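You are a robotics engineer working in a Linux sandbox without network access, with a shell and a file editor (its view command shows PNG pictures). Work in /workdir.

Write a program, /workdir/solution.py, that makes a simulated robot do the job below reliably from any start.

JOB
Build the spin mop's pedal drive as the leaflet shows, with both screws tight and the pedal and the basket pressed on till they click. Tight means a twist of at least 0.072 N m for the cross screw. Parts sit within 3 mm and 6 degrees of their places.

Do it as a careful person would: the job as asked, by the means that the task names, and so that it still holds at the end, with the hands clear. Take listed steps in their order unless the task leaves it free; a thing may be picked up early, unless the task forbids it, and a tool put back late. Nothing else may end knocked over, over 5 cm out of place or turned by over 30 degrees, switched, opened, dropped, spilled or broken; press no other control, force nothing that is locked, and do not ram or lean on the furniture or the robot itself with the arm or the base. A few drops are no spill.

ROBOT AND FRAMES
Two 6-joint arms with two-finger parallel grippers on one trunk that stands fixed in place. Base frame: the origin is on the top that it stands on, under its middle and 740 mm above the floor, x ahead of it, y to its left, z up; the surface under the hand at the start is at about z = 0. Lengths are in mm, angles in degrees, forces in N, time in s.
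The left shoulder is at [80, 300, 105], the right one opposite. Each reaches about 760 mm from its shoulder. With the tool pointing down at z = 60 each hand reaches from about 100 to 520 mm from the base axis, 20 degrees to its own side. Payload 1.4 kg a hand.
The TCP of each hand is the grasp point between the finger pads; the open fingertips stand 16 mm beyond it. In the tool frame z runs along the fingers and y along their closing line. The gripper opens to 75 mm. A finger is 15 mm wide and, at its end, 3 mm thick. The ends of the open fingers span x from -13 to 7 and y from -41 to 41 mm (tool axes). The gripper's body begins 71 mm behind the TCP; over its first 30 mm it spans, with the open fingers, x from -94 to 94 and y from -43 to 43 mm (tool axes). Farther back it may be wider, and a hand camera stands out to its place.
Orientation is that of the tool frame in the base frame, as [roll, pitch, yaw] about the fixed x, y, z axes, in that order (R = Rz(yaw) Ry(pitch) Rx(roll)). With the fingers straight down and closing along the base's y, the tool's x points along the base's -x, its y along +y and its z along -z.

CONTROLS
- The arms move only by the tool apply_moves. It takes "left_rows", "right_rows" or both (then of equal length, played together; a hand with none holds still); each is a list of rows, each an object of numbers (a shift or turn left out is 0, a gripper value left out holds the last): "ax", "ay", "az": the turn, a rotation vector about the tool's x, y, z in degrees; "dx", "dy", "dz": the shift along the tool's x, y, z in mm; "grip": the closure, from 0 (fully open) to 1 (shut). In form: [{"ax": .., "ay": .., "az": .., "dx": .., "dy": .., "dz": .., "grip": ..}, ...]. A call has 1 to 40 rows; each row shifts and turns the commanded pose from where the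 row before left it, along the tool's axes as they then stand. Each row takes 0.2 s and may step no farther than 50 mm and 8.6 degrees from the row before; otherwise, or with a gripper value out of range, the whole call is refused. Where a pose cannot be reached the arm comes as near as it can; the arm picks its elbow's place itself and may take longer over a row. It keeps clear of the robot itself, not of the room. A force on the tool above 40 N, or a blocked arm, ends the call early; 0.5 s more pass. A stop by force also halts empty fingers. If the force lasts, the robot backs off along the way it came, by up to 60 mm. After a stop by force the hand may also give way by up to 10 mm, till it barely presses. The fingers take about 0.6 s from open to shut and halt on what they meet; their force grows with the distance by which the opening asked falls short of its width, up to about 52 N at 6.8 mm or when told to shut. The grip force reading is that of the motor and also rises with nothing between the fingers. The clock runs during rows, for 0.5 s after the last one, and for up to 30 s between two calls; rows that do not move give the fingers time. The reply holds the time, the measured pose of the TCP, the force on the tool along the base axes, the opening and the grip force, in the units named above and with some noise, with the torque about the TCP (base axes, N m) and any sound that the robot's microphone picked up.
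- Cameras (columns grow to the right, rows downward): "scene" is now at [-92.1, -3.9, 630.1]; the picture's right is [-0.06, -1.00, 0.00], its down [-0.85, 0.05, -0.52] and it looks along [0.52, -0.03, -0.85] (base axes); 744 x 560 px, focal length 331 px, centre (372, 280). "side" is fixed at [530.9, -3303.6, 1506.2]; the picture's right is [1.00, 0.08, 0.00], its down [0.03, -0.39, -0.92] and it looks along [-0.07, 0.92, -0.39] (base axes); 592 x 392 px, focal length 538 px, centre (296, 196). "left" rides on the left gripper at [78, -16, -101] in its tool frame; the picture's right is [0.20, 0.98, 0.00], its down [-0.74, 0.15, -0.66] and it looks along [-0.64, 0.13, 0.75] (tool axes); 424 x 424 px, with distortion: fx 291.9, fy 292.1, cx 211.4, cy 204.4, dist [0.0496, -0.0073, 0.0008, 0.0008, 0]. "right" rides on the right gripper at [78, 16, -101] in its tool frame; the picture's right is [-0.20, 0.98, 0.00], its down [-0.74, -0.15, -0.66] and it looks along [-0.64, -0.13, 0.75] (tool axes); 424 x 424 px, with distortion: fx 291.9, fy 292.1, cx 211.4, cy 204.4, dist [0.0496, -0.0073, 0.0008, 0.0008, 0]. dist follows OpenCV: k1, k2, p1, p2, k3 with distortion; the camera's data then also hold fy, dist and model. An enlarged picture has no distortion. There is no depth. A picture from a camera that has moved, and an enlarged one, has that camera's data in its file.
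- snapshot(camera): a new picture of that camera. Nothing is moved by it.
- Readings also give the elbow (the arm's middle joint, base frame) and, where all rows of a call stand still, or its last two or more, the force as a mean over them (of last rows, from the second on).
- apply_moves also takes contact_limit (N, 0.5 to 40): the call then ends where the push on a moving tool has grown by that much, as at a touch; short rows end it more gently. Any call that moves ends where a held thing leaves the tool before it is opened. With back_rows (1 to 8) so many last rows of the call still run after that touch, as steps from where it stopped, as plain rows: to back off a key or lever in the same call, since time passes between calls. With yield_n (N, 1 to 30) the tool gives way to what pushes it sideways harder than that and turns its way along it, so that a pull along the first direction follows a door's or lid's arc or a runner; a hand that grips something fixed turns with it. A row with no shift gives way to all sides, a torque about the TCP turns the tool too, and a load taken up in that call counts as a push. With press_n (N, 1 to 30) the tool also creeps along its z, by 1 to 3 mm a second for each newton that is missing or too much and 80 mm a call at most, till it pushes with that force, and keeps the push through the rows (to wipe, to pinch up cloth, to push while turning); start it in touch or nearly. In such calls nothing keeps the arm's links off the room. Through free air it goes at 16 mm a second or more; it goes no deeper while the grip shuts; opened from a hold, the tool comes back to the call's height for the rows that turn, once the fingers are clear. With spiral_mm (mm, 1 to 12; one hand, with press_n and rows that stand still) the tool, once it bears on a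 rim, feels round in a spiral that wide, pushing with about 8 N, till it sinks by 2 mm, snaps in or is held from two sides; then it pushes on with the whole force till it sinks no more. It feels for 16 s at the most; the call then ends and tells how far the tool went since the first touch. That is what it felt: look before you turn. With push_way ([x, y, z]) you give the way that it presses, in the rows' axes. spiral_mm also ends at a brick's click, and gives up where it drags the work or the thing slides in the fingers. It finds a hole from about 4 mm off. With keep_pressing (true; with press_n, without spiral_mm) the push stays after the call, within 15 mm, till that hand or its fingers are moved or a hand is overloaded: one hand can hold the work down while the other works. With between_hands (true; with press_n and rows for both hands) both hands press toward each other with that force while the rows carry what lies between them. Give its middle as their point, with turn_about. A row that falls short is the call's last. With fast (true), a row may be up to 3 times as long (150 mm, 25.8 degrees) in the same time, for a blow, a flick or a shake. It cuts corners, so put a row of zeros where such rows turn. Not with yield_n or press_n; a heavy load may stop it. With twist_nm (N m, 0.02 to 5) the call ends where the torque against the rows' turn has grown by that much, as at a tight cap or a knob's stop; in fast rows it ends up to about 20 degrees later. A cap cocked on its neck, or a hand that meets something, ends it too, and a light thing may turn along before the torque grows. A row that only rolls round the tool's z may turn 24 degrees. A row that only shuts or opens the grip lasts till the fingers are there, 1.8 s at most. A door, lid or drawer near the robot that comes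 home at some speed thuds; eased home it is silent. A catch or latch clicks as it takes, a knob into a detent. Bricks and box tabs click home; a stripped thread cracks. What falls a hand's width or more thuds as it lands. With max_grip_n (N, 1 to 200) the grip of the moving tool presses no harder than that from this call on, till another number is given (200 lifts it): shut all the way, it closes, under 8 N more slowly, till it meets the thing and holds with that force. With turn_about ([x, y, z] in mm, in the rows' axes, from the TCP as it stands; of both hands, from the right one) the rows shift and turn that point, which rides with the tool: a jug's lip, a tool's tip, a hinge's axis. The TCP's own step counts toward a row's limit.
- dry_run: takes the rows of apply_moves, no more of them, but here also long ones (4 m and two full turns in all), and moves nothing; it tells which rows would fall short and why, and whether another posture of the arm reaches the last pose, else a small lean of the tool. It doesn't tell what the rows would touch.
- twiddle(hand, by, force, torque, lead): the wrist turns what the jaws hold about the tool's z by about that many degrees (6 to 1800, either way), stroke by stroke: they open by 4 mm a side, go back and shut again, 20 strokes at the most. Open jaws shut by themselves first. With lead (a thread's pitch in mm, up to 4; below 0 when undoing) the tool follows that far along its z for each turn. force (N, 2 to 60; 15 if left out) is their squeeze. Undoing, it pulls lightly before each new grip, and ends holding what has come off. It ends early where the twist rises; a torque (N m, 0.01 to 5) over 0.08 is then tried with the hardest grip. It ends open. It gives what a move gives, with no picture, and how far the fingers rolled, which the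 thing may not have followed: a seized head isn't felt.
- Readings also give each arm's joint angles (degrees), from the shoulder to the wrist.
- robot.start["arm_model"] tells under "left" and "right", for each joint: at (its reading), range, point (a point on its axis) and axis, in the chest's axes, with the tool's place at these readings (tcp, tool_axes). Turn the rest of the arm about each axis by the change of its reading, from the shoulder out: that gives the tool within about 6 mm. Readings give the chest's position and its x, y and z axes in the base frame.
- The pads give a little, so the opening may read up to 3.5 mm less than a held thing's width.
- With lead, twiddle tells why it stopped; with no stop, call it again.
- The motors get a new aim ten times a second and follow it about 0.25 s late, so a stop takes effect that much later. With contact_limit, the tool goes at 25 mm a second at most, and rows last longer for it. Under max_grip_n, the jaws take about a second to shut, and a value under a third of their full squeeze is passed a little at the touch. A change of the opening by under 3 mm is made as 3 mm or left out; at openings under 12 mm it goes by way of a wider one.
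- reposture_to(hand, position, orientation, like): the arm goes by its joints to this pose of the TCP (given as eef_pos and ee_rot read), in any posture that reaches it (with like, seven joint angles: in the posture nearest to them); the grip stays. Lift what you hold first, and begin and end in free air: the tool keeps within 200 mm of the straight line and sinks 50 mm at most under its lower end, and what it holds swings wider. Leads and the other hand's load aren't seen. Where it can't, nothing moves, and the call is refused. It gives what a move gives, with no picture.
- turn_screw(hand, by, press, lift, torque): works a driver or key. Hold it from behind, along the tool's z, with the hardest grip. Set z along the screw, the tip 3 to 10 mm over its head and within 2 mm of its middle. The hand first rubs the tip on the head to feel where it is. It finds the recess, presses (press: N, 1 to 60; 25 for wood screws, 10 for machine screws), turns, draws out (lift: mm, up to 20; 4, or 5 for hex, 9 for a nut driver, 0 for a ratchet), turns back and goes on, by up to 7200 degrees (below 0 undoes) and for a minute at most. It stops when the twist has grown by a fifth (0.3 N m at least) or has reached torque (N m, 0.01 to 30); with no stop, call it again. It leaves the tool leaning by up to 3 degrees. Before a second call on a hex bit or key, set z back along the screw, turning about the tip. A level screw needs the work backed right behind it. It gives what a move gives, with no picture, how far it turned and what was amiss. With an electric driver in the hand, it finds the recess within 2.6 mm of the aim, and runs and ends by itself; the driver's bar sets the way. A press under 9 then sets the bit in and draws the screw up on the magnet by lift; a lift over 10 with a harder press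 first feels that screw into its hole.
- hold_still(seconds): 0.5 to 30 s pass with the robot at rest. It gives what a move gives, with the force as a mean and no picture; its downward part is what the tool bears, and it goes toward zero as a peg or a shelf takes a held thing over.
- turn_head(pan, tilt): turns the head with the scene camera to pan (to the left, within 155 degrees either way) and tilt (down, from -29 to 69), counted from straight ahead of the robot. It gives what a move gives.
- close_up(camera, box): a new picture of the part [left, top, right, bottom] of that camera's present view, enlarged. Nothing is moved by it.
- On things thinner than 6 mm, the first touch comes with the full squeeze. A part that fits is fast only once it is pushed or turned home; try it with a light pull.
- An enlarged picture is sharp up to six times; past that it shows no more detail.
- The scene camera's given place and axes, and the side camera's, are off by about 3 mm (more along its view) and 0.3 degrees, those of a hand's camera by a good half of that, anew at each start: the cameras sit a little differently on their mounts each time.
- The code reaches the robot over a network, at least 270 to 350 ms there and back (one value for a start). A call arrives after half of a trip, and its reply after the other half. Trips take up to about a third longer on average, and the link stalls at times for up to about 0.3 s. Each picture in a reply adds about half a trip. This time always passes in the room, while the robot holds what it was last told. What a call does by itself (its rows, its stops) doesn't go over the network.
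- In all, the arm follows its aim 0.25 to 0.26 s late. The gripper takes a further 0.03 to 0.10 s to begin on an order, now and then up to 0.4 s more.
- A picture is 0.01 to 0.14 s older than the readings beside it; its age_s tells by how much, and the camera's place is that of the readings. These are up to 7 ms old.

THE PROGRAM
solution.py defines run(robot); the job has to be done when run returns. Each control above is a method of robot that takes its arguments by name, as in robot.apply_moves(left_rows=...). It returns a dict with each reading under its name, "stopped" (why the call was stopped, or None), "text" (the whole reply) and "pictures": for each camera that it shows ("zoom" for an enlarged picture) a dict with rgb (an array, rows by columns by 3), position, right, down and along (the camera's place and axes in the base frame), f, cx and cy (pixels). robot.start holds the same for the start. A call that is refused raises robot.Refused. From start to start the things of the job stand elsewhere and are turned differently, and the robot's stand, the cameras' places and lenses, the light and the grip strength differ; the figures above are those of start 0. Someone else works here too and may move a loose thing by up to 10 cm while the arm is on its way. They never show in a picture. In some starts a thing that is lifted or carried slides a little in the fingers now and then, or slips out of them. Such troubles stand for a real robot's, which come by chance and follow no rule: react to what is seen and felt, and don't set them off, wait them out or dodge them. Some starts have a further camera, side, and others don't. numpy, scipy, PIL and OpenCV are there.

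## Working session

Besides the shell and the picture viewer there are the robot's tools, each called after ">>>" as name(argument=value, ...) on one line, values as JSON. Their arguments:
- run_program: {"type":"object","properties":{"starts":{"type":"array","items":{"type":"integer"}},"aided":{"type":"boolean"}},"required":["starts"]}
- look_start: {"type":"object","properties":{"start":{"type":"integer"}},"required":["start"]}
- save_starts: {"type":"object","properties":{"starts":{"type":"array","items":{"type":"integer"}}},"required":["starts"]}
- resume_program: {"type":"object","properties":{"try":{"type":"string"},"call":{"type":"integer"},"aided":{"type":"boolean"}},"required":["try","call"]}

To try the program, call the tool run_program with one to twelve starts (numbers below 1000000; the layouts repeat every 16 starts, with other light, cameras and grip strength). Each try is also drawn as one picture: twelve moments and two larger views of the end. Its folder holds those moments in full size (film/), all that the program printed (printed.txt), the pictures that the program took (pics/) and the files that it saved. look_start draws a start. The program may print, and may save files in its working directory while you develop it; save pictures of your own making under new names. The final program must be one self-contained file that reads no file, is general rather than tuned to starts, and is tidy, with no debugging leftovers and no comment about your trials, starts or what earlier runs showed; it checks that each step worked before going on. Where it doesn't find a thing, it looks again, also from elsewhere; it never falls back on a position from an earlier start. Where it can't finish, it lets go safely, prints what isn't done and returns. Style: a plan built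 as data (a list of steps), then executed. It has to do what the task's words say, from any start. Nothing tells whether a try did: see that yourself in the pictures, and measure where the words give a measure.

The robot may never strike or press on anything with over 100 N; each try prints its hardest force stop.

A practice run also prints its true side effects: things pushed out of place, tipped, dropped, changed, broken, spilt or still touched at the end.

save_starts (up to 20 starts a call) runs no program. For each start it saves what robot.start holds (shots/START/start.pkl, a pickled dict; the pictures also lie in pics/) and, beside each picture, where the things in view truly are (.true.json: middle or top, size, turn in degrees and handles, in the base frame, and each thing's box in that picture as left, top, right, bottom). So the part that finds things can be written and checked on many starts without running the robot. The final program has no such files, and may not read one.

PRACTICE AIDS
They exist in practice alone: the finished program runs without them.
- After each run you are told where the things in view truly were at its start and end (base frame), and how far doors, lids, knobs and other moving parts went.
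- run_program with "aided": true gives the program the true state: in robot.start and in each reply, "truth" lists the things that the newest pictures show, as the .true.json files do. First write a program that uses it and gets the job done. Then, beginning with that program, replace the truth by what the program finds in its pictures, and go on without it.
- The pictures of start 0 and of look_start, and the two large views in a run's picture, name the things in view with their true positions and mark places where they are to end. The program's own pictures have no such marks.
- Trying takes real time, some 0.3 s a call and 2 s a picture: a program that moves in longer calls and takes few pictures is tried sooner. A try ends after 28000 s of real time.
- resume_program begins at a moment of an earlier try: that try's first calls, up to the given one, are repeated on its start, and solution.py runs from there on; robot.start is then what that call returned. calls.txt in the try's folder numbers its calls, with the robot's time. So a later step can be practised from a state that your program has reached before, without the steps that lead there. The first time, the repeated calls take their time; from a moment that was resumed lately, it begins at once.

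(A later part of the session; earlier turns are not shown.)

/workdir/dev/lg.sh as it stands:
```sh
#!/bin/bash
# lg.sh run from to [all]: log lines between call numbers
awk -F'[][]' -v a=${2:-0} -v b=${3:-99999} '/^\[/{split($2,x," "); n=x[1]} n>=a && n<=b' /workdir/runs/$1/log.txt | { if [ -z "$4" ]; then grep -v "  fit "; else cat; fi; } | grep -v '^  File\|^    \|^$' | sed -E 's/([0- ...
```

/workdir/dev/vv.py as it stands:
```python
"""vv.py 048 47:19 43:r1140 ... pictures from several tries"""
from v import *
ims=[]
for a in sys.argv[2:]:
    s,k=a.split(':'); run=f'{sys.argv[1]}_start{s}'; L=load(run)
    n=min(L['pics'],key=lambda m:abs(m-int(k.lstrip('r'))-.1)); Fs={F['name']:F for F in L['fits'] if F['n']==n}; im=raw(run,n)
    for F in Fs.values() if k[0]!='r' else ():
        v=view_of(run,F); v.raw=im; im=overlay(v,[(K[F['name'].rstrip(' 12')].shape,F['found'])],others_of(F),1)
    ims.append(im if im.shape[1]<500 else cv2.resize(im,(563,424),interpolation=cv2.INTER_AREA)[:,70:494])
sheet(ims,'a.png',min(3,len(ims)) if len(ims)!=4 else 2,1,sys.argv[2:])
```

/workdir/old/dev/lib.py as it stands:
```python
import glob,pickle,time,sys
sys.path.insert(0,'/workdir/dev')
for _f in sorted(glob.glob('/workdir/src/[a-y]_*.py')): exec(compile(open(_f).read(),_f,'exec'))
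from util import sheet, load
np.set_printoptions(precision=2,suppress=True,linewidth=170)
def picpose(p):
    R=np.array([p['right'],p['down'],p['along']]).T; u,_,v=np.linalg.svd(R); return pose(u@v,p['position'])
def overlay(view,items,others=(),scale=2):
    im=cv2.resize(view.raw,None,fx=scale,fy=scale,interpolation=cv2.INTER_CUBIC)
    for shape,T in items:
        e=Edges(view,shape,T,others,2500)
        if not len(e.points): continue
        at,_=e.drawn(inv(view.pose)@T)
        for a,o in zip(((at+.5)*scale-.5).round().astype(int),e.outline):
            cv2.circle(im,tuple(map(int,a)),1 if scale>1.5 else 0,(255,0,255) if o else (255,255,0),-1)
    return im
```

>>> run_program(starts=[51,58,59,62,63,53,57,60,61,48,50,52], aided=true)

```text
start 51: the program ran to its end; ended at 1830 s after 1189 calls; force stops 0; side effects: none; picture: runs/049_start51/film.png
truly, at the start (base frame, mm): gear housing middle [374.0, -93.0, 18.0], turned -94.0 degrees; toothed bar middle [350.0, 52.0, 10.0], turned 95.0 degrees; return spring middle [454.0, 73.0, 12.0], turned 91.0 degrees; yellow gear middle [500.0, -215.0, 15.0], turned 138.0 degrees; red spindle middle [507.0, -321.0, 32.0], turned -177.0 degrees; white gear middle [200.0, 168.0, 15.0], turned 46.0 degrees; gear cover middle [424.0, 239.0, 19.0], turned 61.0 degrees; cross screw middle [73.0, -166.0, 3.0], turned -58.0 degrees; cross screw middle [441.0, -287.0, 3.0], turned 13.0 degrees; spin basket middle [441.0, -433.0, 31.0], turned 105.0 degrees; pedal middle [157.0, -206.0, 8.0], turned -99.0 degrees; screw block middle [242.0, -360.0, 6.0], turned -94.0 degrees; cross screwdriver middle [235.0, -185.0, 15.0], turned -91.0 degrees; spring rest middle [454.0, 72.0, 5.0], turned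 -89.0 degrees; leaflet middle [641.0, 99.0, 133.0], turned -94.0 degrees
truly, at the end (base frame, mm): gear housing middle [377.0, -125.0, 18.0], turned -24.0 degrees; toothed bar middle [326.0, -118.0, 15.0], turned -25.0 degrees; gear cover middle [388.0, -99.0, 32.0], turned -24.0 degrees; spin basket middle [444.0, -122.0, 84.0], turned 103.0 degrees; pedal middle [309.0, -156.0, 23.0], turned -24.0 degrees; screw block middle [242.0, -360.0, 6.0], turned -94.0 degrees; cross screwdriver middle [226.0, -193.0, 15.0], turned -91.0 degrees; spring rest middle [454.0, 72.0, 5.0], turned -89.0 degrees; leaflet middle [641.0, 99.0, 133.0], turned -94.0 degrees
Trying to lay the spring behind the bar: the spring is not seen in its place.
ALL DONE

start 58: the program ran to its end; ended at 754 s after 642 calls; force stops 0; side effects: none; picture: runs/049_start58/film.png
truly, at the start (base frame, mm): gear housing middle [384.0, -29.0, 18.0], turned -83.0 degrees; toothed bar middle [359.0, 160.0, 10.0], turned -84.0 degrees; return spring middle [475.0, 109.0, 12.0], turned 122.0 degrees; yellow gear middle [381.0, -234.0, 15.0], turned -135.0 degrees; red spindle middle [590.0, -182.0, 32.0], turned 126.0 degrees; white gear middle [191.0, 132.0, 15.0], turned -117.0 degrees; gear cover middle [403.0, 326.0, 19.0], turned -92.0 degrees; spin basket middle [433.0, -422.0, 31.0], turned -51.0 degrees; pedal middle [101.0, -138.0, 8.0], turned 67.0 degrees; screw block middle [268.0, -318.0, 6.0], turned -89.0 degrees; spring rest middle [476.0, 108.0, 5.0], turned -58.0 degrees; leaflet middle [622.0, 176.0, 133.0], turned -91.0 degrees; cross screwdriver middle [246.0, -75.0, 15.0], turned -100.0 degrees
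truly, at the end (base frame, mm): gear housing middle [378.0, -118.0, 18.0], turned -30.0 degrees; toothed bar middle [328.0, -107.0, 15.0], turned -30.0 degrees; yellow gear middle [381.0, -234.0, 15.0], turned -135.0 degrees; red spindle middle [590.0, -182.0, 32.0], turned 126.0 degrees; white gear middle [191.0, 132.0, 15.0], turned -117.0 degrees; gear cover middle [403.0, 326.0, 19.0], turned -92.0 degrees; cross screw middle [173.0, -131.0, 3.0], turned 101.0 degrees; spin basket middle [433.0, -422.0, 31.0], turned -51.0 degrees; pedal middle [101.0, -138.0, 8.0], turned 67.0 degrees; screw block middle [268.0, -318.0, 6.0], turned -89.0 degrees; cross screwdriver middle [246.0, -75.0, 15.0], turned -100.0 degrees; spring rest middle [476.0, 108.0, 5.0], turned -58.0 degrees; leaflet middle [622.0, 176.0, 133.0], turned -91.0 degrees
Trying to lay the spring behind the bar: the spring is not seen in its place.
Trying to lay the spring behind the bar: the spring is not where it was seen.
Trying to lay the spring behind the bar: the spring is not where it was seen.
Trying to lay the spring behind the bar: the spring is not where it was seen.
Trying to lay the spring behind the bar: the spring is not where it was seen.
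Trying to lay the spring behind the bar: the spring is not where it was seen.
GAVE UP at 2 6 attempts have failed

start 59: the program ran to its end; ended at 1907 s after 1203 calls; force stops 0; side effects: none; picture: runs/049_start59/film.png
truly, at the start (base frame, mm): gear housing middle [374.0, -174.0, 18.0], turned 92.0 degrees; toothed bar middle [431.0, 74.0, 10.0], turned -135.0 degrees; return spring middle [332.0, 31.0, 12.0], turned 74.0 degrees; yellow gear middle [137.0, -436.0, 15.0], turned 102.0 degrees; red spindle middle [343.0, -308.0, 32.0], turned -48.0 degrees; white gear middle [125.0, 34.0, 15.0], turned 15.0 degrees; gear cover middle [381.0, 247.0, 19.0], turned 118.0 degrees; spin basket middle [442.0, -438.0, 31.0], turned 150.0 degrees; pedal middle [232.0, -281.0, 8.0], turned -96.0 degrees; screw block middle [269.0, -432.0, 6.0], turned -89.0 degrees; cross screwdriver middle [194.0, -128.0, 15.0], turned -81.0 degrees; spring rest middle [332.0, 29.0, 5.0], turned -106.0 degrees; leaflet middle [623.0, 62.0, 133.0], turned -89.0 degrees
truly, at the end (base frame, mm): gear housing middle [236.0, 172.0, 18.0], turned 172.0 degrees; yellow gear middle [216.0, 144.0, 20.0], turned -23.0 degrees; red spindle middle [173.0, 150.0, 37.0], turned -8.0 degrees; white gear middle [263.0, 137.0, 20.0], turned 25.0 degrees; gear cover middle [232.0, 144.0, 32.0], turned 172.0 degrees; cross screw middle [310.0, 168.0, 34.0], turned -33.0 degrees; spin basket middle [173.0, 150.0, 84.0], turned -98.0 degrees; pedal middle [293.0, 222.0, 23.0], turned -8.0 degrees; screw block middle [269.0, -432.0, 6.0], turned -89.0 degrees; cross screwdriver middle [184.0, -128.0, 15.0], turned -81.0 degrees; spring rest middle [333.0, 32.0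, 5.0], turned -105.0 degrees; leaflet middle [623.0, 62.0, 133.0], turned -89.0 degrees
Trying to lay the spring behind the bar: the spring is not seen in its place.
Trying to stand screw 1 in its hole: the screw 1 is not where it was seen.
Trying to stand screw 2 in its hole: the screw 2 is not where it was seen.
ALL DONE

start 62: the program ran to its end; ended at 2051 s after 1314 calls; force stops 0; side effects: none; picture: runs/049_start62/film.png
truly, at the start (base frame, mm): gear housing middle [354.0, 35.0, 18.0], turned 3.0 degrees; toothed bar middle [229.0, 306.0, 10.0], turned -112.0 degrees; return spring middle [304.0, 192.0, 12.0], turned 79.0 degrees; yellow gear middle [209.0, -7.0, 15.0], turned -106.0 degrees; red spindle middle [513.0, -169.0, 32.0], turned 100.0 degrees; white gear middle [243.0, 481.0, 15.0], turned 66.0 degrees; gear cover middle [382.0, 422.0, 19.0], turned -86.0 degrees; cross screw middle [245.0, -260.0, 3.0], turned -25.0 degrees; spin basket middle [373.0, -177.0, 31.0], turned 86.0 degrees; pedal middle [103.0, -150.0, 8.0], turned 93.0 degrees; spring rest middle [304.0, 191.0, 5.0], turned -101.0 degrees; leaflet middle [569.0, 382.0, 133.0], turned -90.0 degrees; screw block middle [243.0, -142.0, 6.0], turned -88.0 degrees; cross screwdriver middle [177.0, 150.0, 15.0], turned -80.0 degrees
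truly, at the end (base frame, mm): gear housing middle [310.0, 32.0, 18.0], turned -85.0 degrees; toothed bar middle [292.0, 80.0, 15.0], turned -85.0 degrees; yellow gear middle [343.0, 17.0, 20.0], turned -138.0 degrees; gear cover middle [338.0, 34.0, 32.0], turned -86.0 degrees; cross screw middle [366.0, 111.0, 34.0], turned 157.0 degrees; spin basket middle [346.0, -25.0, 84.0], turned 96.0 degrees; pedal middle [250.0, 76.0, 23.0], turned 96.0 degrees; spring rest middle [304.0, 191.0, 5.0], turned -101.0 degrees; screw block middle [243.0, -142.0, 6.0], turned -88.0 degrees; cross screwdriver middle [191.0, 140.0, 15.0], turned -80.0 degrees; leaflet middle [569.0, 382.0, 133.0], turned -90.0 degrees
Trying to put the cover on: the cover is not seen in its place.
Trying to stand screw 1 in its hole: the fingers missed the screw 1.
Trying to stand screw 2 in its hole: the screw 2 is not where it was seen.
ALL DONE

start 63: the program ran to its end; ended at 1741 s after 1069 calls; force stops 0; side effects: none; picture: runs/049_start63/film.png
truly, at the start (base frame, mm): gear housing middle [352.0, -5.0, 18.0], turned 175.0 degrees; toothed bar middle [174.0, 185.0, 10.0], turned 80.0 degrees; return spring middle [435.0, 130.0, 12.0], turned 80.0 degrees; yellow gear middle [243.0, -141.0, 15.0], turned -86.0 degrees; red spindle middle [26.0, -110.0, 32.0], turned -6.0 degrees; white gear middle [172.0, 260.0, 15.0], turned 8.0 degrees; gear cover middle [393.0, 282.0, 19.0], turned -120.0 degrees; spin basket middle [460.0, -262.0, 31.0], turned 120.0 degrees; pedal middle [322.0, -181.0, 8.0], turned -162.0 degrees; spring rest middle [435.0, 129.0, 5.0], turned -100.0 degrees; leaflet middle [577.0, 159.0, 133.0], turned -97.0 degrees; screw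 block middle [156.0, -280.0, 6.0], turned -97.0 degrees; cross screwdriver middle [120.0, 0.0, 15.0], turned -87.0 degrees
truly, at the end (base frame, mm): gear housing middle [294.0, -15.0, 18.0], turned 55.0 degrees; toothed bar middle [277.0, -65.0, 15.0], turned 55.0 degrees; yellow gear middle [278.0, 17.0, 20.0], turned -94.0 degrees; red spindle middle [304.0, 51.0, 37.0], turned 55.0 degrees; white gear middle [251.0, -22.0, 20.0], turned -20.0 degrees; gear cover middle [271.0, 2.0, 32.0], turned 54.0 degrees; spin basket middle [304.0, 51.0, 84.0], turned 146.0 degrees; pedal middle [312.0, -89.0, 23.0], turned -125.0 degrees; screw block middle [156.0, -280.0, 6.0], turned -97.0 degrees; spring rest middle [435.0, 131.0, 5.0], turned -101.0 degrees; leaflet middle [577.0, 159.0, 133.0], turned -97.0 degrees; cross screwdriver middle [110.0, -13.0, 15.0], turned -87.0 degrees
Trying to put the white gear on the first pin: the white gear is not where it was seen.
Trying to put the white gear on the first pin: the left arm was stopped: stopped in row 20 (left hand): the held thing left the tool; the commanded pose is now the measured one.
Trying to put the white gear on the first pin: the right arm was stopped: stopped in row 5 (right hand): the held thing left the tool; the commanded pose is now the measured one.
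ALL DONE

start 53: the program ran to its end; ended at 1586 s after 999 calls; force stops 0; side effects: none; picture: runs/049_start53/film.png
truly, at the start (base frame, mm): gear housing middle [368.0, -69.0, 18.0], turned -92.0 degrees; toothed bar middle [165.0, 105.0, 10.0], turned -20.0 degrees; return spring middle [398.0, 95.0, 12.0], turned 73.0 degrees; yellow gear middle [152.0, -128.0, 15.0], turned -73.0 degrees; red spindle middle [443.0, -341.0, 32.0], turned -27.0 degrees; white gear middle [290.0, 126.0, 15.0], turned 27.0 degrees; gear cover middle [244.0, 297.0, 19.0], turned 30.0 degrees; cross screw middle [556.0, -143.0, 3.0], turned 24.0 degrees; cross screw middle [217.0, -218.0, 3.0], turned -136.0 degrees; spin basket middle [274.0, -474.0, 31.0], turned -160.0 degrees; pedal middle [642.0, -212.0, 8.0], turned 172.0 degrees; screw block middle [273.0, -338.0, 6.0], turned -89.0 degrees; spring rest middle [398.0, 93.0, 5.0], turned -107.0 degrees; leaflet middle [610.0, 168.0, 133.0], turned -89.0 degrees; cross screwdriver middle [227.0, -86.0, 15.0], turned -92.0 degrees
truly, at the end (base frame, mm): gear housing middle [408.0, -230.0, 18.0], turned -57.0 degrees; toothed bar middle [370.0, -195.0, 15.0], turned -57.0 degrees; yellow gear middle [444.0, -227.0, 20.0], turned -128.0 degrees; white gear middle [417.0, -187.0, 20.0], turned -30.0 degrees; gear cover middle [433.0, -214.0, 32.0], turned -58.0 degrees; cross screw middle [364.0, -170.0, 34.0], turned 82.0 degrees; cross screw middle [421.0, -134.0, 34.0], turned 166.0 degrees; spin basket middle [466.0, -263.0, 84.0], turned -46.0 degrees; pedal middle [334.0, -218.0, 23.0], turned 123.0 degrees; screw block middle [273.0, -338.0, 6.0], turned -89.0 degrees; cross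 screwdriver middle [218.0, -94.0, 15.0], turned -92.0 degrees; spring rest middle [399.0, 96.0, 5.0], turned -107.0 degrees; leaflet middle [610.0, 168.0, 133.0], turned -89.0 degrees
Trying to press the pedal on till it clicks: the right hand cannot reach that far.
ALL DONE

start 57: the program ran to its end; ended at 1674 s after 1077 calls; force stops 0; side effects: none; picture: runs/049_start57/film.png
truly, at the start (base frame, mm): gear housing middle [382.0, -54.0, 18.0], turned 180.0 degrees; toothed bar middle [210.0, 332.0, 10.0], turned 41.0 degrees; return spring middle [436.0, 106.0, 12.0], turned 105.0 degrees; yellow gear middle [435.0, -287.0, 15.0], turned 35.0 degrees; red spindle middle [483.0, -423.0, 32.0], turned -163.0 degrees; white gear middle [166.0, 174.0, 15.0], turned 169.0 degrees; gear cover middle [331.0, 136.0, 19.0], turned 106.0 degrees; cross screw middle [385.0, -395.0, 3.0], turned 0.0 degrees; spin basket middle [595.0, -317.0, 31.0], turned -26.0 degrees; pedal middle [569.0, -187.0, 8.0], turned -51.0 degrees; screw block middle [292.0, -321.0, 6.0], turned -83.0 degrees; leaflet middle [569.0, 229.0, 133.0], turned -86.0 degrees; spring rest middle [436.0, 104.0, 5.0], turned -75.0 degrees; cross screwdriver middle [224.0, -23.0, 15.0], turned -92.0 degrees
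truly, at the end (base frame, mm): gear housing middle [325.0, -57.0, 18.0], turned -34.0 degrees; toothed bar middle [276.0, -42.0, 15.0], turned -35.0 degrees; yellow gear middle [357.0, -41.0, 20.0], turned 48.0 degrees; red spindle middle [391.0, -65.0, 37.0], turned 175.0 degrees; gear cover middle [341.0, -33.0, 32.0], turned -35.0 degrees; cross screw middle [299.0, 36.0, 34.0], turned -2.0 degrees; spin basket middle [391.0, -65.0, 84.0], turned -5.0 degrees; pedal middle [252.0, -77.0, 23.0], turned -34.0 degrees; screw block middle [292.0, -321.0, 6.0], turned -83.0 degrees; spring rest middle [436.0, 104.0, 5.0], turned -75.0 degrees; leaflet middle [569.0, 229.0, 133.0], turned -86.0 degrees; cross screwdriver middle [209.0, -33.0, 15.0], turned -95.0 degrees
Trying to lay the toothed bar in its channel: the bar is not where it was seen.
Trying to put the cover on: the right arm was stopped: stopped in row 3 (right hand): the held thing left the tool; the commanded pose is now the measured one.
ALL DONE

start 60: the program ran to its end; ended at 1816 s after 1213 calls; force stops 0; side effects: none; picture: runs/049_start60/film.png
truly, at the start (base frame, mm): gear housing middle [358.0, 29.0, 18.0], turned -86.0 degrees; toothed bar middle [249.0, 243.0, 10.0], turned 94.0 degrees; return spring middle [440.0, 186.0, 12.0], turned 101.0 degrees; yellow gear middle [195.0, -133.0, 15.0], turned -118.0 degrees; red spindle middle [544.0, -51.0, 32.0], turned -176.0 degrees; white gear middle [408.0, 284.0, 15.0], turned -100.0 degrees; gear cover middle [238.0, 367.0, 19.0], turned -149.0 degrees; spin basket middle [396.0, -319.0, 31.0], turned -170.0 degrees; pedal middle [378.0, -183.0, 8.0], turned 46.0 degrees; spring rest middle [441.0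, 185.0, 5.0], turned -79.0 degrees; leaflet middle [614.0, 235.0, 133.0], turned -95.0 degrees; screw block middle [211.0, -231.0, 6.0], turned -95.0 degrees; cross screwdriver middle [173.0, 28.0, 15.0], turned -99.0 degrees
truly, at the end (base frame, mm): gear housing middle [356.0, -22.0, 18.0], turned 29.0 degrees; toothed bar middle [320.0, -60.0, 15.0], turned 29.0 degrees; return spring middle [283.0, 2.0, 11.0], turned 29.0 degrees; white gear middle [314.0, -10.0, 20.0], turned 145.0 degrees; gear cover middle [342.0, 3.0, 32.0], turned 29.0 degrees; spin basket middle [393.0, 34.0, 84.0], turned 178.0 degrees; pedal middle [341.0, -97.0, 23.0], turned 29.0 degrees; screw block middle [211.0, -231.0, 6.0], turned -95.0 degrees; spring rest middle [455.0, 189.0, 5.0], turned -69.0 degrees; cross screwdriver middle [184.0, 36.0, 15.0], turned -105.0 degrees; leaflet middle [614.0, 235.0, 133.0], turned -95.0 degrees
Trying to lay the toothed bar in its channel: the left arm was stopped: stopped in row 4 (left hand): the held thing left the tool; the commanded pose is now the measured one.
Trying to put the white gear on the first pin: the white gear is not where it was seen.
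Trying to put the white gear on the first pin: the left arm was stopped: stopped in row 5 (left hand): the held thing left the tool; the commanded pose is now the measured one.
ALL DONE

start 61: the program ran to its end; ended at 1827 s after 1175 calls; force stops 0; side effects: none; picture: runs/049_start61/film.png
truly, at the start (base frame, mm): gear housing middle [346.0, -95.0, 18.0], turned -97.0 degrees; toothed bar middle [165.0, 82.0, 10.0], turned -36.0 degrees; return spring middle [371.0, 47.0, 12.0], turned 71.0 degrees; yellow gear middle [147.0, -49.0, 15.0], turned 52.0 degrees; red spindle middle [374.0, -245.0, 32.0], turned 134.0 degrees; white gear middle [340.0, 140.0, 15.0], turned -64.0 degrees; gear cover middle [305.0, 329.0, 19.0], turned -78.0 degrees; cross screw middle [518.0, -179.0, 3.0], turned -89.0 degrees; spin basket middle [465.0, -452.0, 31.0], turned -111.0 degrees; pedal middle [447.0, -220.0, 8.0], turned -107.0 degrees; screw block middle [215.0, -351.0, 6.0], turned -97.0 degrees; spring rest middle [371.0, 46.0, 5.0], turned -109.0 degrees; cross screwdriver middle [226.0, -85.0, 15.0], turned -97.0 degrees; leaflet middle [616.0, 74.0, 133.0], turned -99.0 degrees
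truly, at the end (base frame, mm): gear housing middle [363.0, -107.0, 18.0], turned -22.0 degrees; toothed bar middle [311.0, -103.0, 15.0], turned -22.0 degrees; red spindle middle [430.0, -100.0, 37.0], turned 98.0 degrees; white gear middle [346.0, -66.0, 20.0], turned -125.0 degrees; gear cover middle [373.0, -80.0, 32.0], turned -22.0 degrees; spin basket middle [430.0, -100.0, 84.0], turned -83.0 degrees; pedal middle [295.0, -142.0, 23.0], turned 158.0 degrees; screw block middle [215.0, -351.0, 6.0], turned -97.0 degrees; cross screwdriver middle [211.0, -86.0, 15.0], turned -97.0 degrees; spring rest middle [371.0, 47.0, 5.0], turned -109.0 degrees; leaflet middle [616.0, 74.0, 133.0], turned -99.0 degrees
ALL DONE

start 48: the program ran to its end; ended at 1676 s after 1084 calls; force stops 0; side effects: none; picture: runs/049_start48/film.png
truly, at the start (base frame, mm): gear housing middle [406.0, -62.0, 18.0], turned -104.0 degrees; toothed bar middle [83.0, 128.0, 10.0], turned 140.0 degrees; return spring middle [401.0, 127.0, 12.0], turned 106.0 degrees; yellow gear middle [336.0, -227.0, 15.0], turned -73.0 degrees; red spindle middle [394.0, -335.0, 32.0], turned -108.0 degrees; white gear middle [275.0, 192.0, 15.0], turned 54.0 degrees; gear cover middle [410.0, 322.0, 19.0], turned 103.0 degrees; spin basket middle [543.0, -256.0, 31.0], turned 88.0 degrees; pedal middle [361.0, -454.0, 8.0], turned -17.0 degrees; screw block middle [249.0, -336.0, 6.0], turned -90.0 degrees; spring rest middle [401.0, 126.0, 5.0], turned -74.0 degrees; leaflet middle [615.0, 150.0, 133.0], turned -90.0 degrees; cross screwdriver middle [200.0, -60.0, 15.0], turned -121.0 degrees
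truly, at the end (base frame, mm): gear housing middle [342.0, -76.0, 18.0], turned -53.0 degrees; toothed bar middle [300.0, -46.0, 15.0], turned -53.0 degrees; gear cover middle [364.0, -59.0, 32.0], turned -54.0 degrees; spin basket middle [402.0, -106.0, 84.0], turned 94.0 degrees; pedal middle [266.0, -72.0, 23.0], turned 126.0 degrees; screw block middle [249.0, -336.0, 6.0], turned -90.0 degrees; spring rest middle [401.0, 126.0, 5.0], turned -74.0 degrees; cross screwdriver middle [213.0, -52.0, 15.0], turned -123.0 degrees; leaflet middle [615.0, 150.0, 133.0], turned -90.0 degrees
ALL DONE

start 50: the program ran to its end; ended at 1834 s after 1198 calls; force stops 0; side effects: none; picture: runs/049_start50/film.png
truly, at the start (base frame, mm): gear housing middle [366.0, -124.0, 18.0], turned -88.0 degrees; toothed bar middle [345.0, 61.0, 10.0], turned -102.0 degrees; yellow gear middle [177.0, -309.0, 15.0], turned -57.0 degrees; red spindle middle [533.0, -158.0, 32.0], turned 176.0 degrees; white gear middle [123.0, 130.0, 15.0], turned 178.0 degrees; gear cover middle [376.0, 200.0, 19.0], turned 176.0 degrees; cross screw middle [492.0, -178.0, 3.0], turned -1.0 degrees; spin basket middle [407.0, -394.0, 31.0], turned 94.0 degrees; pedal middle [547.0, -275.0, 8.0], turned -150.0 degrees; screw block middle [253.0, -353.0, 6.0], turned -91.0 degrees; leaflet middle [608.0, 121.0, 133.0], turned -89.0 degrees; spring rest middle [448.0, 29.0, 5.0], turned -101.0 degrees; cross screwdriver middle [226.0, -82.0, 15.0], turned -97.0 degrees
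truly, at the end (base frame, mm): gear housing middle [322.0, -92.0, 18.0], turned -145.0 degrees; toothed bar middle [354.0, -52.0, 15.0], turned -145.0 degrees; yellow gear middle [326.0, -127.0, 20.0], turned 94.0 degrees; red spindle middle [290.0, -152.0, 37.0], turned 139.0 degrees; white gear middle [365.0, -99.0, 20.0], turned 106.0 degrees; gear cover middle [338.0, -115.0, 32.0], turned -145.0 degrees; spin basket middle [290.0, -152.0, 84.0], turned 140.0 degrees; pedal middle [330.0, -17.0, 23.0], turned -145.0 degrees; screw block middle [253.0, -353.0, 6.0], turned -91.0 degrees; cross screwdriver middle [216.0, -92.0, 15.0], turned -98.0 degrees; spring rest middle [448.0, 28.0, 5.0], turned -101.0 degrees; leaflet middle [608.0, 121.0, 133.0], turned -89.0 degrees
ALL DONE

start 52: the program ran to its end; ended at 1796 s after 1158 calls; force stops 0; side effects: none; picture: runs/049_start52/film.png
truly, at the start (base frame, mm): gear housing middle [462.0, -36.0, 18.0], turned 173.0 degrees; toothed bar middle [372.0, 206.0, 10.0], turned -66.0 degrees; yellow gear middle [181.0, -13.0, 15.0], turned 18.0 degrees; red spindle middle [290.0, -49.0, 32.0], turned 45.0 degrees; white gear middle [533.0, 252.0, 15.0], turned -88.0 degrees; gear cover middle [719.0, -23.0, 19.0], turned -133.0 degrees; spin basket middle [164.0, -140.0, 31.0], turned 0.0 degrees; pedal middle [333.0, -190.0, 8.0], turned -133.0 degrees; cross screwdriver middle [487.0, 118.0, 15.0], turned -165.0 degrees; screw block middle [167.0, 62.0, 6.0], turned -178.0 degrees; spring rest middle [594.0, -113.0, 5.0], turned -178.0 degrees; leaflet middle [668.0, -250.0, 133.0], turned -178.0 degrees
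truly, at the end (base frame, mm): gear housing middle [296.0, 145.0, 18.0], turned 26.0 degrees; toothed bar middle [258.0, 110.0, 15.0], turned 26.0 degrees; white gear middle [255.0, 160.0, 20.0], turned -110.0 degrees; gear cover middle [284.0, 171.0, 32.0], turned 25.0 degrees; spin basket middle [336.0, 199.0, 84.0], turned 115.0 degrees; pedal middle [276.0, 72.0, 23.0], turned -154.0 degrees; screw block middle [167.0, 62.0, 6.0], turned -178.0 degrees; cross screwdriver middle [478.0, 128.0, 15.0], turned -166.0 degrees; spring rest middle [593.0, -113.0, 5.0], turned -178.0 degrees; leaflet middle [668.0, -250.0, 133.0], turned -178.0 degrees
ALL DONE
```

```bash
cd /workdir && cp -r src src_049 && for s in 48 50 51 52 53 57 58 59 60 61 62 63; do echo -n "$s: "; grep "STATE" runs/049_start$s/log.txt | tail -1; done; sh dev/lg.sh 049_start58 0 99999 all | awk '/STATE 2/,0' | head -120
```

```text
48: [1082 1673s] === STATE end wall 105.5
50: [1196 1831s] === STATE end wall 136.8
51: [1187 1827s] === STATE end wall 95.1
52: [1156 1794s] === STATE end wall 126.7
53: [997 1583s] === STATE end wall 97.9
57: [1075 1671s] === STATE end wall 98.0
58: [179 233s] === STATE 2 spring wall 7.7
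59: [1201 1903s] === STATE end wall 91.1
60: [1211 1812s] === STATE end wall 105.2
61: [1173 1824s] === STATE end wall 111.3
62: [1312 2048s] === STATE end wall 103.7
63: [1067 1738s] === STATE end wall 93.8
[179 233s] === STATE 2 spring wall 7.7
[180 233s] fit left housing 0.87/0.90 sh0.65 d [-0.1 -0.1 0.4] r [-0.2 0.2 0. ]
[181 233s] fit left bar 0.84/0.81 sh1.00 d [-0. 0.1 -0.1] r [-0.1 0. -0. ]
[181 233s] spring direct 7.05 relay inf
[185 240s] fit left rest 0.89/0.88 sh1.00 d [ 0.4 -0.1 -2.3] r [ 0.3 -0.6 0. ]
[186 240s] spring 0.61 [ 1.19 -0.49 10.74] -54.49
[188 244s] fit left rest 0.89/0.86 sh0.97 d [0.6 0.5 0.1] r [-0. -0.6 -0. ]
[189 244s] spring 0.61 [ 1.35 -0.52 10.95] -62.84
[192 252s] settled after 3
[197 259s] pick miss [-0.62 -1.53 -0.48]
[198 260s] closed 10.6
[200 262s] fit left spring (held) 0.68/0.68 sh0.84 d [-1.2 0.5 1.6] r [ 0.2 -0.8 0.1]
[203 269s] fit left spring (held) 0.65/0.65 sh0.84 d [-0.7 0.2 1. ] r [-0.5 -0. 0.2]
[204 269s] fit left housing 0.91/0.91 sh0.80 d [-0.7 -0.3 -0.4] r [ 0.5 -0.1 -0.1]
[204 269s] spring left tilt 16.06 q [-49. 41. -31. -18. -14. -72.]
[206 272s] fit left housing 0.94/0.91 sh0.65 d [-0.1 0.5 -0. ] r [ 0.2 0. -0. ]
[209 280s] settled after 3
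[209 280s] lined up 8 [ 0.5 -0.1 13.3 -0. -0.6 -0.1]
[214 287s] sunk -1.0 [-0.2 0.1 2.6 0.3 0.5 -0.1] [-4. 3.5 3.2]
[217 289s] fit left spring (held) 0.45/0.45 sh0.85 d [-2.8 0.6 3.8] r [-0.7 0.9 1.3]
[218 289s] fit left spring (held) 0.53/0.53 sh0.84 d [-3.6 0.8 4.9] r [-3.9 0. 2.9]
[220 292s] fit left housing 0.94/0.90 sh0.65 d [ 0.7 0.5 -0.1] r [ 0.1 -0.1 -0. ]
[220 292s] settled after 0
[220 292s] lined up 8 [ 1.2 -0.4 15.1 -0.2 -0.8 0.2]
[229 305s] sunk -1.0 [-0.7 0.2 1.2 0.4 1.2 0.2] [-0.9 0.3 4.6]
[230 305s] fit left housing 0.93/0.91 sh0.55 d [-0.4 0.1 -0.9] r [ 0.1 0.1 -0.1]
[235 311s] fit left housing 0.90/0.90 sh0.69 d [0.2 0.3 0.4] r [ 0.2 -0.1 0.1]
[236 311s] fit left spring 0.40/0.40 sh0.91 d [-1. -2.3 -2.5] r [-1.4 0.1 -1.5]
[240 316s] fit left housing 0.92/0.92 sh0.82 d [-0.1 -1.4 -0.4] r [-0.2 -0.1 -0.1]
[241 316s] fit left spring 0.42/0.42 sh0.44 d [ 5.7 -7.7 1.1] r [-2.9 2.4 -0.4]
[245 324s] fit left housing 1.00/0.92 sh0.63 d [0.1 1.2 0.8] r [-0.1 -0. 0.1]
[246 324s] fit left spring 0.52/0.52 sh0.65 d [ 0.9 -0.3 -4.3] r [ 2.4 -0.9 -4.8]
[246 324s] TROUBLE the spring is not seen in its place 
[250 330s] fit left housing 0.98/0.92 sh0.84 d [ 0.3 0.3 -1. ] r [ 0.2 -0.4 0.1]
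[251 330s] fit left spring 0.58/0.58 sh0.52 d [ 1.2 -1. -6.7] r [-0.1 -0.4 -2.4]
[255 336s] fit left housing 0.97/0.91 sh0.75 d [-0.3 -0.2 -1.1] r [ 0.2 -0.1 -0. ]
[256 336s] fit left spring 0.38/0.38 sh0.74 d [ 6.1 1.2 -1.8] r [ 2.6 -2.6 3. ]
[260 344s] fit left housing 0.97/0.92 sh0.79 d [-0.8 -1.8 -0.1] r [ 0.1 -0.1 -0.1]
[261 344s] fit left spring 0.44/0.44 sh0.64 d [ 3.7 1. -3.4] r [ 2. -1.2 0.4]
[261 344s] spring direct 10.01 relay inf
[267 356s] fit right housing 0.97/0.90 sh0.58 d [-0.5 1. 0.6] r [-0.3 0.4 0.1]
[268 356s] fit right spring 0.41/0.41 sh0.94 d [ 0.5 0.8 -0.9] r [ 0.3 -0. -3.1]
[268 356s] TROUBLE the spring is not where it was seen 
[278 366s] fit scene housing 0.95/0.96 sh0.95 d [ 0.8 -0.1 -0.9] r [ 0. -0.2 -0. ]
[279 366s] fit scene cover 0.96/0.95 sh0.85 d [-0.1 -0.2 -0.1] r [-0.1 -0.1 -0. ]
[280 366s] fit scene white gear 0.91/0.87 sh1.00 d [ 0.1 0.1 -0.3] r [ 0.1 -0.1 0. ]
[281 366s] fit scene yellow gear 0.97/0.90 sh1.00 d [ 0.6 -0.3 -1.1] r [-0. -0. -0.]
[282 366s] fit scene spindle 0.98/0.90 sh1.00 d [ 0.8 -0.1 -0.8] r [ 0.1 0.2 -0. ]
[283 366s] fit scene pedal 1.00/0.80 sh1.00 d [ 0.5 -0.5 -2.1] r [ 0. -0.8 0.1]
[284 366s] fit scene screwdriver 0.87/0.92 sh1.00 d [-2.6 0.6 4.7] r [-0.5 -0.6 -0.1]
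[285 366s] fit scene block 1.00/0.79 sh1.00 d [ 0.2 -0.2 -0.4] r [-0.2 0.3 -0. ]
[286 366s] fit scene rest 0.94/0.96 sh1.00 d [ 3.4 0.6 -3.8] r [ 0.5 0.2 -0. ]
[287 366s] fit scene screw 1 0.73/0.77 sh1.00 d [-0.6 0.9 1. ] r [ 0.7 -1. 1.6]
[287 366s] fit scene screw 1 0.73/0.77 sh1.00 d [-0.6 0.8 1.3] r [ 0.3 -0. 0.1]
[287 366s] fit scene screw 1 0.73/0.77 sh1.00 d [-0.6 0.9 1. ] r [ 0.7 -1. 1.6]
[288 366s] fit scene screw 2 0.91/0.85 sh1.00 d [-0.5 0.3 1.2] r [-0.2 0.5 -0.5]
[298 383s] fit scene housing 0.97/0.95 sh0.73 d [ 0.2 0. -0.5] r [-0. -0. -0.]
[299 383s] fit scene white gear 0.98/0.88 sh0.86 d [-0.1 -0. 0.1] r [0.1 0.1 0. ]
[300 383s] fit scene spindle 0.97/0.91 sh1.00 d [ 0.8 -0.1 -0.7] r [0.1 0.2 0. ]
[301 383s] fit scene pedal 1.00/0.80 sh1.00 d [ 0.5 -0.5 -2.1] r [ 0.2 -0.8 0.1]
[302 383s] fit scene screwdriver 0.85/0.95 sh0.85 d [-2.2 0.6 3.9] r [-0.2 -0.6 0.2]
[303 383s] fit scene rest 0.94/0.96 sh1.00 d [ 3.2 0.6 -3.5] r [0.4 0.1 0. ]
[304 383s] fit scene screw 1 0.80/0.82 sh0.67 d [ 0.4 -0.4 -0.3] r [ 1.2 -2.5 -2.9]
[305 383s] fit scene screw 2 0.84/0.84 sh1.00 d [ 0.2 -0.1 -1. ] r [-1. 1.3 1.1]
[314 400s] fit scene housing 0.93/0.94 sh0.95 d [ 0.3 0. -0.7] r [-0. -0.1 0. ]
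[315 400s] fit scene cover 0.96/0.96 sh1.00 d [-0.5 -0.2 0.5] r [ 0.1 -0.1 0.1]
[316 400s] fit scene basket 0.84/0.87 sh1.00 d [-1.5 1.2 2.1] r [0.1 0.1 1.8]
[317 400s] fit scene white gear 0.91/0.86 sh1.00 d [ 0.1 0. -0.3] r [ 0.1 -0.1 0. ]
[318 400s] fit scene yellow gear 0.97/0.91 sh1.00 d [ 0.7 -0.3 -1.1] r [-0. -0. -0.]
[319 400s] fit scene spindle 0.97/0.90 sh1.00 d [ 0.7 -0.1 -0.7] r [0.1 0.2 0. ]
[320 400s] fit scene pedal 0.99/0.81 sh1.00 d [ 0.7 -0.5 -2.6] r [-0.1 -0.7 0.1]
[321 400s] fit scene screwdriver 0.86/0.93 sh1.00 d [-2.7 0.6 4.8] r [-0.5 -0.6 -0.1]
[322 400s] fit scene block 0.98/0.78 sh1.00 d [ 0.1 -0.1 -0.2] r [-0.1 0.1 -0. ]
[323 400s] fit scene rest 0.95/0.97 sh1.00 d [ 3.2 0.6 -3.5] r [ 0.4 0.2 -0. ]
[324 400s] fit scene screw 1 0.73/0.77 sh1.00 d [ 0.8 -0.9 -0.9] r [ 1.2 -2.6 -2.7]
[324 400s] fit scene screw 1 0.75/0.78 sh1.00 d [ 0.4 -0.5 -0.8] r [ 0. -0.8 0.5]
[324 400s] fit scene screw 1 0.73/0.77 sh1.00 d [ 0.8 -0.9 -0.9] r [ 1.2 -2.6 -2.7]
[325 400s] fit scene screw 2 0.88/0.87 sh1.00 d [0. 0. 0.3] r [-0.1 0.3 -0.2]
[331 418s] fit right housing 0.97/0.91 sh0.76 d [-0.1 0.4 -0.3] r [0.1 0. 0.1]
[332 418s] fit right spring 0.38/0.38 sh0.95 d [4.1 1.9 0.8] r [0.7 0.9 2.6]
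[336 424s] fit right housing 0.91/0.90 sh0.77 d [-0.4 0.1 0.1] r [-0.1 -0.1 -0.1]
[337 424s] fit right spring 0.43/0.43 sh0.90 d [0. 0.8 2.4] r [ 3.4 -1.6 1.3]
[341 433s] fit right housing 0.89/0.87 sh0.53 d [ 0.3 -0.5 0.1] r [-0.1 0.2 0.1]
[342 433s] fit right spring 0.38/0.38 sh0.78 d [-2.4 -2.9 0.5] r [ 1.4 1.2 -0.7]
[342 433s] spring direct 10.14 relay inf
[346 440s] fit right housing 0.89/0.90 sh0.82 d [ 0.1 0.3 -0.5] r [ 0. -0.1 -0. ]
[347 440s] fit right spring 0.34/0.34 sh0.98 d [ 2.5 1. -2.3] r [ 6.4 2.6 -0.5]
[347 440s] TROUBLE the spring is not where it was seen 
[357 450s] fit scene housing 0.93/0.95 sh0.95 d [ 0.4 -0.2 -0.6] r [-0. -0.1 -0. ]
[358 450s] fit scene cover 0.95/0.95 sh0.86 d [-0.3 -0.2 0.2] r [-0.1 -0.1 -0. ]
[359 450s] fit scene white gear 0.91/0.88 sh1.00 d [ 0.1 0. -0.1] r [ 0.1 -0.1 0. ]
[360 450s] fit scene yellow gear 0.98/0.91 sh1.00 d [ 0.6 -0.3 -0.9] r [-0. -0. -0.]
[361 450s] fit scene spindle 0.98/0.91 sh1.00 d [ 0.8 -0.2 -0.7] r [0. 0.2 0. ]
[362 450s] fit scene pedal 1.00/0.80 sh1.00 d [ 0.5 -0.4 -2. ] r [ 0.1 -0.8 0.1]
[363 450s] fit scene screwdriver 0.85/0.92 sh1.00 d [-2.8 0.6 4.9] r [-0.4 -0.4 -0.1]
[364 450s] fit scene block 0.99/0.79 sh1.00 d [ 0.1 -0.1 -0.2] r [-0.2 0.3 -0. ]
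[365 450s] fit scene rest 0.95/0.96 sh1.00 d [ 3.4 0.6 -3.8] r [0.5 0.2 0.1]
[366 450s] fit scene screw 1 0.75/0.77 sh1.00 d [ 0.3 -0.5 0.3] r [ 1.1 -2.1 1.2]
[366 450s] fit scene screw 1 0.76/0.77 sh1.00 d [-0.1 0.2 0.3] r [ 0.2 -0.3 0.2]
[366 450s] fit scene screw 1 0.75/0.77 sh1.00 d [ 0.3 -0.5 0.3] r [ 1.1 -2.1 1.2]
[367 450s] fit scene screw 2 0.94/0.89 sh1.00 d [-0.5 0.3 1.5] r [-0.2 0.5 -0.7]
[377 467s] fit scene housing 0.84/0.92 sh0.84 d [ 0.5 -0.1 -1. ] r [-0.1 -0.1 -0. ]
[378 467s] fit scene white gear 0.97/0.88 sh0.86 d [-0.1 -0.1 0.3] r [0.1 0. 0. ]
[379 467s] fit scene spindle 0.97/0.90 sh1.00 d [ 0.7 -0.1 -0.6] r [0.1 0.2 0. ]
[380 467s] fit scene pedal 1.00/0.80 sh1.00 d [ 0.5 -0.4 -2.1] r [-0. -0.7 0.1]
[381 467s] fit scene screwdriver 0.84/0.95 sh0.84 d [-2.5 0.7 4.5] r [-0.2 -0.7 0.2]
[382 467s] fit scene rest 0.95/0.97 sh1.00 d [ 3.2 0.6 -3.6] r [0.5 0.1 0. ]
[383 467s] fit scene screw 2 0.84/0.85 sh1.00 d [ 0.1 -0. -0.7] r [-1.1 1.2 0.8]
[392 483s] fit scene housing 0.94/0.96 sh0.95 d [ 0.2 -0. -0.5] r [-0. -0.1 -0. ]
[393 483s] fit scene cover 0.97/0.96 sh1.00 d [-0.6 -0.3 0.6] r [ 0.1 -0. 0. ]
[394 483s] fit scene basket 0.86/0.87 sh1.00 d [-1.5 1.3 2.2] r [0.1 0.1 1.2]
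[395 483s] fit scene white gear 0.90/0.86 sh1.00 d [ 0.1 0. -0.1] r [ 0.1 -0.1 -0. ]
[396 483s] fit scene yellow gear 0.97/0.90 sh1.00 d [ 0.7 -0.3 -1. ] r [ 0. -0. -0.]
[397 483s] fit scene spindle 0.98/0.91 sh1.00 d [ 0.8 -0.2 -0.7] r [ 0.1 0.2 -0. ]
[398 483s] fit scene pedal 1.00/0.82 sh1.00 d [ 0.6 -0.5 -2.3] r [ 0. -0.8 0. ]
[399 483s] fit scene screwdriver 0.87/0.94 sh1.00 d [-2.9 0.6 5. ] r [-0.5 -0.5 -0.2]
[400 483s] fit scene block 0.96/0.77 sh1.00 d [-0. 0. 0.1] r [-0.1 0.1 -0. ]
[401 483s] fit scene rest 0.95/0.96 sh1.00 d [ 3.3 0.6 -3.8] r [0.5 0.2 0. ]
[402 483s] fit scene screw 1 0.77/0.76 sh1.00 d [ 0.2 -0.8 -1.3] r [-0.9 2.4 2.4]
[402 483s] fit scene screw 1 0.75/0.75 sh1.00 d [ 0.6 -0.8 -1.3] r [-0.1 0.8 -0.4]
```

```bash
cd /workdir/dev && python vv.py 049 58:r203 58:r217 58:r236 58:r241 58:r246 58:r251 58:r256 58:r261 58:r268; cat t47.py; python t47.py 049_start58 spring bar housing | head -30
```

```text
from lib import *
L=load(sys.argv[1]); last={}
for n,T in L['truth']:
    for t in T:
        if any(k in t['name'] for k in sys.argv[2:]):
            v=np.r_[t['centre'],t['yaw']]
            if t['name'] not in last or np.abs(v-last[t['name']]).max()>2: print(n,t['name'],v); last[t['name']]=v
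7 gear housing [384. -29.  18. -83.]
7 toothed bar [359. 160.  10. -84.]
7 return spring [475. 109.  12. 122.]
7 spring rest [476. 108.   5. -58.]
120 gear housing [383. -31.  37. -83.]
123 gear housing [ 381. -121.   59.  -30.]
133 gear housing [ 380. -118.   18.  -30.]
150 toothed bar [359. 160.  31. -84.]
153 toothed bar [ 330. -106.   51.  -29.]
156 toothed bar [ 332. -103.   29.  -29.]
167 toothed bar [ 331. -105.   25.  -30.]
173 toothed bar [ 329. -107.   15.  -30.]
200 return spring [476. 109.  37. 122.]
203 return spring [364. -45.  52. -30.]
206 return spring [364. -45.  26. -29.]
220 return spring [362. -42.  28. -26.]
230 return spring [362. -41.  15. -25.]
235 return spring [362. -41.  15. -19.]
```

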